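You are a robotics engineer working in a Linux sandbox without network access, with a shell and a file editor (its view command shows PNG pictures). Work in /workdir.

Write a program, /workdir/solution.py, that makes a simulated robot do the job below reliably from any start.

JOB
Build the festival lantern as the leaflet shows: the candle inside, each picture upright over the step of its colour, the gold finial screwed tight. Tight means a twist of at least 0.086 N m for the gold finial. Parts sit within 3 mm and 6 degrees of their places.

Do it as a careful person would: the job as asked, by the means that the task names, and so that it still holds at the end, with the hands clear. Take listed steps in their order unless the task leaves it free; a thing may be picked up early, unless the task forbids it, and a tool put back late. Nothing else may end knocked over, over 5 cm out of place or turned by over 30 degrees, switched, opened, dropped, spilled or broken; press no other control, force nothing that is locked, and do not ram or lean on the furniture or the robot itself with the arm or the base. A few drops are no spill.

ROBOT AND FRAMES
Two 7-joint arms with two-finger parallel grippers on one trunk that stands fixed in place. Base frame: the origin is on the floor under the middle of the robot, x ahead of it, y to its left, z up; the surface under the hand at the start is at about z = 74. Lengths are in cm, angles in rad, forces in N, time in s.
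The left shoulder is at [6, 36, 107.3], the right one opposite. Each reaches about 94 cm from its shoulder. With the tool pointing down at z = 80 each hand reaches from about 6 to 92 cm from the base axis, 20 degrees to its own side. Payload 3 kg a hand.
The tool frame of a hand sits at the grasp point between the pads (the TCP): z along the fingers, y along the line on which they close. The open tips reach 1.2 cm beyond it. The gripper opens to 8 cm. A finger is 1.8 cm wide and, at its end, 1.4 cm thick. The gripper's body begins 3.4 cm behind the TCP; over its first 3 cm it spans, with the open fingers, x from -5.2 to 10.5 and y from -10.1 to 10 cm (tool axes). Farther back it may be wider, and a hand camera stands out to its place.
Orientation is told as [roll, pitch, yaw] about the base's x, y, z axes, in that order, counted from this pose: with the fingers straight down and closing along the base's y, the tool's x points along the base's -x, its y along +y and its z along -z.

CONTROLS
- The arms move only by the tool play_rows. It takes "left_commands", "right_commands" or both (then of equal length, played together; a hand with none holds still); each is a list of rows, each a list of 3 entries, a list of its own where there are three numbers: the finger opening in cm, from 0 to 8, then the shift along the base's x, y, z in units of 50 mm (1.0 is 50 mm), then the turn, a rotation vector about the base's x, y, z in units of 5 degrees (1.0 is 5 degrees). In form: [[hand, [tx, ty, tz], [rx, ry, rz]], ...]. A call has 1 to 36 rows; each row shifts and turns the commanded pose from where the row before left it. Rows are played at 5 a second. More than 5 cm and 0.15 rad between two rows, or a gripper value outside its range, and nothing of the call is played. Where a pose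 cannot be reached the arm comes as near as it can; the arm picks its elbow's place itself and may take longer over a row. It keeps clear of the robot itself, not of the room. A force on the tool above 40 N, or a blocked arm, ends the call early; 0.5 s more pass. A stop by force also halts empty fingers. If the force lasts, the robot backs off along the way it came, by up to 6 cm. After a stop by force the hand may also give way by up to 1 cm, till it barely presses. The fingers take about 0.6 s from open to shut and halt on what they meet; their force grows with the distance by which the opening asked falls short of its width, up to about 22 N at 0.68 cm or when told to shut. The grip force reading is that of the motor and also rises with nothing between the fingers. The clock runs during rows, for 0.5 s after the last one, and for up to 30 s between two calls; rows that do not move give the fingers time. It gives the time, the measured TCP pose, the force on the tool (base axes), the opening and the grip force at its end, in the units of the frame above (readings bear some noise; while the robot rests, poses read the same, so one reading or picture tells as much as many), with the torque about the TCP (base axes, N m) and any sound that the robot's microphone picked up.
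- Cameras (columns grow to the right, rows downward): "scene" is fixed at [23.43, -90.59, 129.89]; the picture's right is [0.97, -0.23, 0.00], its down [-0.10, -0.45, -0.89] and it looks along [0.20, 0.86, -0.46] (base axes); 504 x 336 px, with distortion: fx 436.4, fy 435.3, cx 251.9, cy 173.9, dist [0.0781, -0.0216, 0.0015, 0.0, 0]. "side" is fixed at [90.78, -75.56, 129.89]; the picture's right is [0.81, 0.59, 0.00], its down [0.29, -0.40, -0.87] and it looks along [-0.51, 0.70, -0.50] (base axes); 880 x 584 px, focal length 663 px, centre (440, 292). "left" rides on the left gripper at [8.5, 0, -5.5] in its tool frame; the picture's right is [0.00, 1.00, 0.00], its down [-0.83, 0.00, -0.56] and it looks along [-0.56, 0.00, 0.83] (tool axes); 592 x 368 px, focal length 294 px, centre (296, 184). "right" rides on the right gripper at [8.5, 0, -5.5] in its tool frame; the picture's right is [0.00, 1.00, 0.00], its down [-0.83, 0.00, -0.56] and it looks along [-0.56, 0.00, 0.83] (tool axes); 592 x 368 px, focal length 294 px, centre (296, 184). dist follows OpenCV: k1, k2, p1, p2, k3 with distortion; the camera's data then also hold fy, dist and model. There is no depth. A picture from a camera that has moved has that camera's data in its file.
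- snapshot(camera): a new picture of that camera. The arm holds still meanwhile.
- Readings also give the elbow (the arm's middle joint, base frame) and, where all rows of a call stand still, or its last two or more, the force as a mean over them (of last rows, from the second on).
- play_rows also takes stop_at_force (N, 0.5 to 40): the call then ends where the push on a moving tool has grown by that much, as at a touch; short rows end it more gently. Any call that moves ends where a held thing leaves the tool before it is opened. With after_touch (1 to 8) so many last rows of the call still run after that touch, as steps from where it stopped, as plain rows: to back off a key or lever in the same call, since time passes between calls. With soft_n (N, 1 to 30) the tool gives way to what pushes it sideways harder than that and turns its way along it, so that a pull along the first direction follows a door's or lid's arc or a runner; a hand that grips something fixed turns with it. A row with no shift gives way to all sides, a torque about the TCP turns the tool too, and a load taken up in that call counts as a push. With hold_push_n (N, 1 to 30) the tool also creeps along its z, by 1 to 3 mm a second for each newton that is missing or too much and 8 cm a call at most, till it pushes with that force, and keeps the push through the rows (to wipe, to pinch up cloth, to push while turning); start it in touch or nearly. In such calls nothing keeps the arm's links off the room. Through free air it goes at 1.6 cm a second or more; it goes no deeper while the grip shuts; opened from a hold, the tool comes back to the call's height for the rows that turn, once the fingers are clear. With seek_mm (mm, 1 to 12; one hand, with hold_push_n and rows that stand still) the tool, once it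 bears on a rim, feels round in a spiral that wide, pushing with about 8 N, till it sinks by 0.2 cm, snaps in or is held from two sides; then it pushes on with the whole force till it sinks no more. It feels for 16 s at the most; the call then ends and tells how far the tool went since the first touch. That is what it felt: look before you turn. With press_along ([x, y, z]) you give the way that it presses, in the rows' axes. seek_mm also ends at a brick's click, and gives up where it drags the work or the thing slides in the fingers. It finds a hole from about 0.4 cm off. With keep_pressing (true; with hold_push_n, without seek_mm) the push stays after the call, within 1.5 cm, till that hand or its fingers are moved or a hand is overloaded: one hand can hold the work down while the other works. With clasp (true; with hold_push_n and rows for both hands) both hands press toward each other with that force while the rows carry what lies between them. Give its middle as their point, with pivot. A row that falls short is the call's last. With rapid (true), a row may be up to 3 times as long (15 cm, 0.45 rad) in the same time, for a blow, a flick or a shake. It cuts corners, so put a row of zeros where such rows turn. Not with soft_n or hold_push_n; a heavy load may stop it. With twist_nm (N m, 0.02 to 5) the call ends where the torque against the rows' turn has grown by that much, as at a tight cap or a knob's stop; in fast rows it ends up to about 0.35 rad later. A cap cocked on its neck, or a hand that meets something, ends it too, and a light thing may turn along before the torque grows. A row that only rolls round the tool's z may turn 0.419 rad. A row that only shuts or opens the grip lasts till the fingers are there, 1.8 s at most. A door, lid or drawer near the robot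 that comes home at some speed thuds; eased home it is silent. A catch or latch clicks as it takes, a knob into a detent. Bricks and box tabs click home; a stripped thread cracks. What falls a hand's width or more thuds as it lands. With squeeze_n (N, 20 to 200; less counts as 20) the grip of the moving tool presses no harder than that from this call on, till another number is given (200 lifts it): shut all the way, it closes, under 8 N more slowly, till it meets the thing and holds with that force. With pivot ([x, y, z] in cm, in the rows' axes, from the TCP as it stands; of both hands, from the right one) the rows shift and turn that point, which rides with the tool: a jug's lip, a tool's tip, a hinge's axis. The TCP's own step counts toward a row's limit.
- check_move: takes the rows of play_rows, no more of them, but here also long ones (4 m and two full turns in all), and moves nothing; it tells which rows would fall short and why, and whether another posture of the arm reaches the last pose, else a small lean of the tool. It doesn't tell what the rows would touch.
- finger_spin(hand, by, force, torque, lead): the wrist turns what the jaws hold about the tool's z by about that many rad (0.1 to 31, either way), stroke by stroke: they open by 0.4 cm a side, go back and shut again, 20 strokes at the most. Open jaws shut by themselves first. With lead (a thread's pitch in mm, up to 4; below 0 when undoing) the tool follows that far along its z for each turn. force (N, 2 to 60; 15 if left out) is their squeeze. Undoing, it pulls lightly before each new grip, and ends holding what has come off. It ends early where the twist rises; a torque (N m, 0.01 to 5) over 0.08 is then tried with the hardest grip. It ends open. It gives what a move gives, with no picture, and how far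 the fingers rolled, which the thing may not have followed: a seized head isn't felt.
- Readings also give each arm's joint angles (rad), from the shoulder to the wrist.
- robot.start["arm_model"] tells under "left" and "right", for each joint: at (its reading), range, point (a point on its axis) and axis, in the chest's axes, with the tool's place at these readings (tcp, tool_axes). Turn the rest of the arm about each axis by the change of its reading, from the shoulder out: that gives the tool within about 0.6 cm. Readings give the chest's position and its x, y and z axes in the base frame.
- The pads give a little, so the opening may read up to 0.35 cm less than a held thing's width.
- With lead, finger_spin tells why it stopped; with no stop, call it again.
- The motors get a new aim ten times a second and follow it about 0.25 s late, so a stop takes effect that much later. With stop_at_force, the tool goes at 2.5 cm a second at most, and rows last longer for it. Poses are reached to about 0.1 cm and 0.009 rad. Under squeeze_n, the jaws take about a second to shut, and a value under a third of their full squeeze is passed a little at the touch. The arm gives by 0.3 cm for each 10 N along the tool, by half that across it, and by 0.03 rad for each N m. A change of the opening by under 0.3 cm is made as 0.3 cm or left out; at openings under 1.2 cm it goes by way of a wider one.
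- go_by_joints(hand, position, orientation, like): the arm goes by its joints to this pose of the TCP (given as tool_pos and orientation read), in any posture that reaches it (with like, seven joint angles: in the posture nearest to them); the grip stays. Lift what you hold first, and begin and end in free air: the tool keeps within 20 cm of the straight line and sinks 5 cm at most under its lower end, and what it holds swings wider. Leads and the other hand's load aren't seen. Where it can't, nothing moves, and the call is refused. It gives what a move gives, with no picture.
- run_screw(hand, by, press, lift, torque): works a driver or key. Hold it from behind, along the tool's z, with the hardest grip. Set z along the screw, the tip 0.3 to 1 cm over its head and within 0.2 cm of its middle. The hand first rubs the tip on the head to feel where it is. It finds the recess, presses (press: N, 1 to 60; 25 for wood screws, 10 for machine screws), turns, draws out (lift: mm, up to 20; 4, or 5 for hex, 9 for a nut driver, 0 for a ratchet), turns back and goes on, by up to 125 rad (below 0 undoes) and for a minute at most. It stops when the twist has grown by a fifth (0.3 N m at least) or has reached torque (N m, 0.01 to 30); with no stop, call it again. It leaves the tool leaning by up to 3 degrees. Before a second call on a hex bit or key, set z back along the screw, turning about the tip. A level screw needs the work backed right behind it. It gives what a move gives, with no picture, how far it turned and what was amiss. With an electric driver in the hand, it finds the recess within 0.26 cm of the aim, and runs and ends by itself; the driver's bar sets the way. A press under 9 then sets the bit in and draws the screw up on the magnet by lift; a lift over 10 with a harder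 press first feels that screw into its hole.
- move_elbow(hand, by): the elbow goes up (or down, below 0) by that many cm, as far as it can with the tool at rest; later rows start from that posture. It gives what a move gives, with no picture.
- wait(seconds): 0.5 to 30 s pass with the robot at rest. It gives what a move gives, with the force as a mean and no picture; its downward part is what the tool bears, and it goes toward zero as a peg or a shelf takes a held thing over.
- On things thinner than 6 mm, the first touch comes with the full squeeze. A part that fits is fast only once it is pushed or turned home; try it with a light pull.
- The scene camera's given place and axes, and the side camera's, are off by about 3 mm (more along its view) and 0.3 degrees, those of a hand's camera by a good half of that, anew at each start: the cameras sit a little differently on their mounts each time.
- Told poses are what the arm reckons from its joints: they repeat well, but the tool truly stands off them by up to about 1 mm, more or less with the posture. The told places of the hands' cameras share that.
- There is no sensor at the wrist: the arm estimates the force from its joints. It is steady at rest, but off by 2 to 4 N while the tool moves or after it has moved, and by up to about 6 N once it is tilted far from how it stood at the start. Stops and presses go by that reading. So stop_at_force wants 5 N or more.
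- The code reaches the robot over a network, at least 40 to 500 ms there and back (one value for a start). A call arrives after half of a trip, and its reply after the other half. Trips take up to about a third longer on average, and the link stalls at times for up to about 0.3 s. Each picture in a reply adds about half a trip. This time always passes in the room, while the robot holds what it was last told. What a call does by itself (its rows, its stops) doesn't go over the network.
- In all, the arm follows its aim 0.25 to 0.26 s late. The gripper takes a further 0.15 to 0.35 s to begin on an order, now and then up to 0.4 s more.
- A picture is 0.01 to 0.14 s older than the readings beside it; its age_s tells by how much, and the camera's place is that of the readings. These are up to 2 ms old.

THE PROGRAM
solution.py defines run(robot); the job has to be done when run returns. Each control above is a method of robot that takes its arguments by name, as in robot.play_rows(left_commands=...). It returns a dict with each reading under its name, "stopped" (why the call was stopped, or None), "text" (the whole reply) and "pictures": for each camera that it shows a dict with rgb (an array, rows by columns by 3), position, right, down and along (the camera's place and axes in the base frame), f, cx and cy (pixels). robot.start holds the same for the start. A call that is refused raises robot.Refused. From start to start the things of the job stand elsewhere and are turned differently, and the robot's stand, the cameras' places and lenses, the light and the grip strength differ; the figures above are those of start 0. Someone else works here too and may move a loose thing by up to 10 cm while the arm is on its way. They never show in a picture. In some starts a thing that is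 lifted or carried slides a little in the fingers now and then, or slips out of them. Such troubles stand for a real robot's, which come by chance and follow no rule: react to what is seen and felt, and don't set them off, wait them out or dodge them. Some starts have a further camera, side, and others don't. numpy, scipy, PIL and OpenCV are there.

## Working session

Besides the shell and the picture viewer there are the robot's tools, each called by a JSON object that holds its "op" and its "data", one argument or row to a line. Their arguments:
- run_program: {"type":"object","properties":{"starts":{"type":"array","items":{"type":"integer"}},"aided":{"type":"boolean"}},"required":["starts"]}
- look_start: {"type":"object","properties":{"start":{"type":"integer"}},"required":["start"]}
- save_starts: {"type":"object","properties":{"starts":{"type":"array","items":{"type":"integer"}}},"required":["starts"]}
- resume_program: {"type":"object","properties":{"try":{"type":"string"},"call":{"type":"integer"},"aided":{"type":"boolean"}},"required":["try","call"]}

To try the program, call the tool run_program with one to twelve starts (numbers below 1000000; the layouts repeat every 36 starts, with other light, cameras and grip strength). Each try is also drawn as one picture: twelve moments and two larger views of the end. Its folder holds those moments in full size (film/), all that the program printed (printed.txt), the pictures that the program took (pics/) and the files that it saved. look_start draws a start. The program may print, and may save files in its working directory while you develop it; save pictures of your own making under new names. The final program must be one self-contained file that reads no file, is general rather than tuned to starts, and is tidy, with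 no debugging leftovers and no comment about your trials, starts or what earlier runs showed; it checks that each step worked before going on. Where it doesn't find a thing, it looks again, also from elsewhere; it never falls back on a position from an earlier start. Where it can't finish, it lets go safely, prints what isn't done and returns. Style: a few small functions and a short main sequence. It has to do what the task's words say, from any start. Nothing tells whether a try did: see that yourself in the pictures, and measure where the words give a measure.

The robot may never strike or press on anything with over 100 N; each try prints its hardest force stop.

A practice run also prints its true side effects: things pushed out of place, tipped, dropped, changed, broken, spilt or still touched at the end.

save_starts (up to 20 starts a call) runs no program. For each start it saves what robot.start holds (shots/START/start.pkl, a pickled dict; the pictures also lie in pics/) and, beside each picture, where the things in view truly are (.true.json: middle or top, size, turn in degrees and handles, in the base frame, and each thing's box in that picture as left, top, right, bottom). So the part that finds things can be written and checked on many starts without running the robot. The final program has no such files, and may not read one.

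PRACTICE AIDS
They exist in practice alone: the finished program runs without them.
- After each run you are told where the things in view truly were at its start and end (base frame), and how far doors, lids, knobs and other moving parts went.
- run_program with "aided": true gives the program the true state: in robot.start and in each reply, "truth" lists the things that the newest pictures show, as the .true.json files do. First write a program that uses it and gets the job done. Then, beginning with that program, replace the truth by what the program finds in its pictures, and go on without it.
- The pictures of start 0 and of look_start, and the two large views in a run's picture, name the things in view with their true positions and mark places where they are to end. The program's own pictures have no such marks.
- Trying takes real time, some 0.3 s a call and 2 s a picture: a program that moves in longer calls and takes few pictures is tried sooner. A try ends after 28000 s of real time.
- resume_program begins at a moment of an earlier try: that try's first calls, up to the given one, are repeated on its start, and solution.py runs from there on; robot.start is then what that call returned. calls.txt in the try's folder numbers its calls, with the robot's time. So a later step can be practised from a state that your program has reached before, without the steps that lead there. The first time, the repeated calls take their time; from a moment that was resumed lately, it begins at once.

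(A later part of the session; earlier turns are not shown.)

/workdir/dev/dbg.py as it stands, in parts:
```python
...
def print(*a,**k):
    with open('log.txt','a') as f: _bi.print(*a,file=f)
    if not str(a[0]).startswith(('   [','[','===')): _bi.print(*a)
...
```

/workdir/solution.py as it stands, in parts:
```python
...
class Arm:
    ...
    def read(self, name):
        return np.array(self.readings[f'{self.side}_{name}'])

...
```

{"op": "resume_program", "data": {
  "try": "076_start96",
  "call": 370
}}

```text
start 96: the program ran to its end; ended at 795 s after 0 calls; force stops 0; side effects: la finial is still touched; picture: runs/077_start96/film.png
truly, at the start (base frame, cm): lantern plinth middle [61.9, -3.4, 76.4], turned -10.0 degrees; battery candle middle [33.1, 24.5, 77.1], turned -80.0 degrees; lantern post middle [43.5, 31.3, 81.4], turned -90.0 degrees; lantern post middle [43.5, 25.3, 81.4], turned -90.0 degrees; lantern post middle [43.5, 19.3, 81.4], turned -90.0 degrees; lantern post middle [43.5, 13.3, 81.4], turned -90.0 degrees; yellow picture panel middle [42.5, -17.2, 80.4], turned 0.0 degrees; blue picture panel middle [42.5, -22.8, 80.4], turned 0.0 degrees; orange picture panel middle [42.5, -28.4, 80.4], turned 0.0 degrees; purple picture panel middle [42.5, -34.0, 80.4], turned 0.0 degrees; top frame middle [61.0, 16.6, 79.3], turned -90.0 degrees; large roof middle [64.9, -29.2, 76.7], turned -78.0 degrees; small roof middle [61.1, 34.0, 76.6], turned 141.0 degrees; gold finial middle [49.3, 9.9, 76.8], turned -61.0 degrees; green craft board middle [52.5, -1.2, 75.3], turned -90.0 degrees; lantern leaflet middle [82.9, 30.7, 87.3], turned -87.0 degrees
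truly, at the end (base frame, cm): lantern plinth middle [61.9, -3.4, 76.4], turned -10.0 degrees; battery candle middle [61.9, -3.4, 79.3], turned 178.0 degrees; lantern post middle [57.8, 2.4, 82.8], turned -99.0 degrees; lantern post middle [67.7, 0.7, 82.8], turned -100.0 degrees; lantern post middle [56.1, -7.5, 82.8], turned -100.0 degrees; lantern post middle [66.0, -9.1, 82.8], turned -99.0 degrees; yellow picture panel middle [61.0, -8.3, 82.8], turned -10.0 degrees; blue picture panel middle [66.8, -4.3, 82.8], turned 80.0 degrees; orange picture panel middle [62.7, 1.5, 82.8], turned -9.0 degrees; purple picture panel middle [57.0, -2.6, 82.8], turned 80.0 degrees; top frame middle [61.9, -3.4, 92.4], turned -99.0 degrees; large roof middle [61.9, -3.4, 91.1], turned -9.0 degrees; small roof middle [61.9, -3.4, 94.0], turned 81.0 degrees; gold finial middle [61.9, -3.4, 97.0], turned -137.0 degrees; green craft board middle [52.5, -1.2, 75.3], turned -90.0 degrees; lantern leaflet middle [82.9, 30.7, 87.3], turned -87.0 degrees
stopped: the grip shut on nothing
t: 794.8
left_tool_pos: [48.04, 38.03, 117.07]
left_orientation: [0.005, 0.0, -0.002]
left_wrist_force: [-0.5, 0.5, 0.8]
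left_mean force: [-0.5, 0.53, 0.78]
left_wrist_torque: [-0.03, -0.08, -0.04]
left_finger_gap: 4.46
left_grip_force: 0.1
left_joint angles: [0.26, -0.456, -0.257, 2.262, -0.12, 1.325, 0.058]
left_elbow: [0.01, 39.8, 139.18]
right_tool_pos: [61.75, -3.06, 99.91]
right_orientation: [-0.017, 0.005, 2.045]
right_wrist_force: [1.9, 0.4, -0.4]
right_mean force: [1.88, 0.54, 0.41]
rig
```

{"op": "resume_program", "data": {
  "try": "076_start96",
  "call": 392
}}

```text
start 96: the program ran to its end; ended at 870 s after 0 calls; force stops 0; side effects: none; picture: runs/078_start96/film.png
truly, at the start (base frame, cm): lantern plinth middle [61.9, -3.4, 76.4], turned -10.0 degrees; battery candle middle [33.1, 24.5, 77.1], turned -80.0 degrees; lantern post middle [43.5, 31.3, 81.4], turned -90.0 degrees; lantern post middle [43.5, 25.3, 81.4], turned -90.0 degrees; lantern post middle [43.5, 19.3, 81.4], turned -90.0 degrees; lantern post middle [43.5, 13.3, 81.4], turned -90.0 degrees; yellow picture panel middle [42.5, -17.2, 80.4], turned 0.0 degrees; blue picture panel middle [42.5, -22.8, 80.4], turned 0.0 degrees; orange picture panel middle [42.5, -28.4, 80.4], turned 0.0 degrees; purple picture panel middle [42.5, -34.0, 80.4], turned 0.0 degrees; top frame middle [61.0, 16.6, 79.3], turned -90.0 degrees; large roof middle [64.9, -29.2, 76.7], turned -78.0 degrees; small roof middle [61.1, 34.0, 76.6], turned 141.0 degrees; gold finial middle [49.3, 9.9, 76.8], turned -61.0 degrees; green craft board middle [52.5, -1.2, 75.3], turned -90.0 degrees; lantern leaflet middle [82.9, 30.7, 87.3], turned -87.0 degrees
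truly, at the end (base frame, cm): lantern plinth middle [61.9, -3.4, 76.4], turned -10.0 degrees; lantern post middle [57.8, 2.4, 82.8], turned -102.0 degrees; lantern post middle [67.7, 0.7, 82.8], turned -100.0 degrees; lantern post middle [56.1, -7.4, 82.8], turned -100.0 degrees; lantern post middle [66.0, -9.2, 82.8], turned -101.0 degrees; yellow picture panel middle [60.9, -8.3, 82.8], turned -11.0 degrees; orange picture panel middle [62.8, 1.5, 82.8], turned -11.0 degrees; purple picture panel middle [57.0, -2.4, 82.8], turned 79.0 degrees; top frame middle [61.9, -3.4, 92.4], turned -101.0 degrees; large roof middle [61.9, -3.3, 91.1], turned -11.0 degrees; small roof middle [61.9, -3.4, 94.0], turned 79.0 degrees; gold finial middle [61.9, -3.4, 97.0], turned -139.0 degrees; green craft board middle [52.5, -1.2, 75.3], turned -90.0 degrees; lantern leaflet middle [82.9, 30.7, 87.3], turned -87.0 degrees
stopped: the twist at the wrist rose to the torque asked for
t: 869.8
left_tool_pos: [48.0, 38.1, 117.03]
left_orientation: [-0.004, -0.002, 0.002]
left_wrist_force: [-0.4, -0.5, -0.4]
left_mean force: [-0.42, -0.51, -0.38]
left_wrist_torque: [0.24, -0.04, -0.07]
left_finger_gap: 7.96
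left_grip_force: 0.1
left_joint angles: [-0.049, -0.442, -0.003, 2.267, 0.002, 1.314, -0.051]
left_elbow: [0.01, 35.7, 139.38]
right_tool_pos: [61.94, -3.19, 97.13]
right_orientation: [0.0, -0.004, 0.953]
right_wrist_force: [2.1, -0.3, 0.5]
right_mean force: [2.12, -0.46, 0.
```

```bash
cd /workdir; cp sol_076.py solution.py; cmp solution.py runs/076_start96/solution.py && echo restored
```

```text
restored
```

```bash
cd /workdir; cmp solution.py runs/076_start105/solution.py && echo "identical to the file of the last batch"; python -m py_compile solution.py && echo compiles; wc -l solution.py; awk 'length>120' solution.py | wc -l
echo "-- file access / aids / trial talk:"; grep -nE "open\(|pickle|truth|imwrite|imread|np\.load|sleep|TODO|debug|start [0-9]|run [0-9]|trial" solution.py
echo "-- prints:"; grep -n "print(" solution.py
echo "-- names defined but never used:"; python - <<'E'
import ast,re
s=open('solution.py').read(); t=ast.parse(s); names=set()
for n in ast.walk(t):
    if isinstance(n,(ast.FunctionDef,ast.ClassDef)): names.add(n.name)
    if isinstance(n,(ast.Import,ast.ImportFrom)): names|={a.asname or a.name for a in n.names}
for n in t.body:
    if isinstance(n,ast.Assign): names|={x.id for tg in n.targets for x in ast.walk(tg) if isinstance(x,ast.Name)}
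print([n for n in names if len(re.findall(rf'\b{n}\b',s))<2 and n!='run'])
E
echo "-- finger_spin stop reasons in all logged tries:"; cat runs/0[3-7]*/log.txt | grep "finger_spin" | sed -E 's/^\[[0-9]+\] finger_spin //; s/ (None|-?[0-9.]+) (None|[0-9]+) \[.*//' | sort | uniq -c | sort -rn | head
```

```text
identical to the file of the last batch
compiles
1885 solution.py
0
-- file access / aids / trial talk:
-- prints:
1861:            print(f'Setback: {setback}.')
1873:            print(f'Not done: these parts are not in their places: {missing}.')
1874:        print('The lantern is built and the finial is tight.' if self.tight else 'Not done: the finial is not tight.')
-- names defined but never used:
[]
-- finger_spin stop reasons in all logged tries:
    128 None
     64 the twist at the wrist rose to the torque asked for
```

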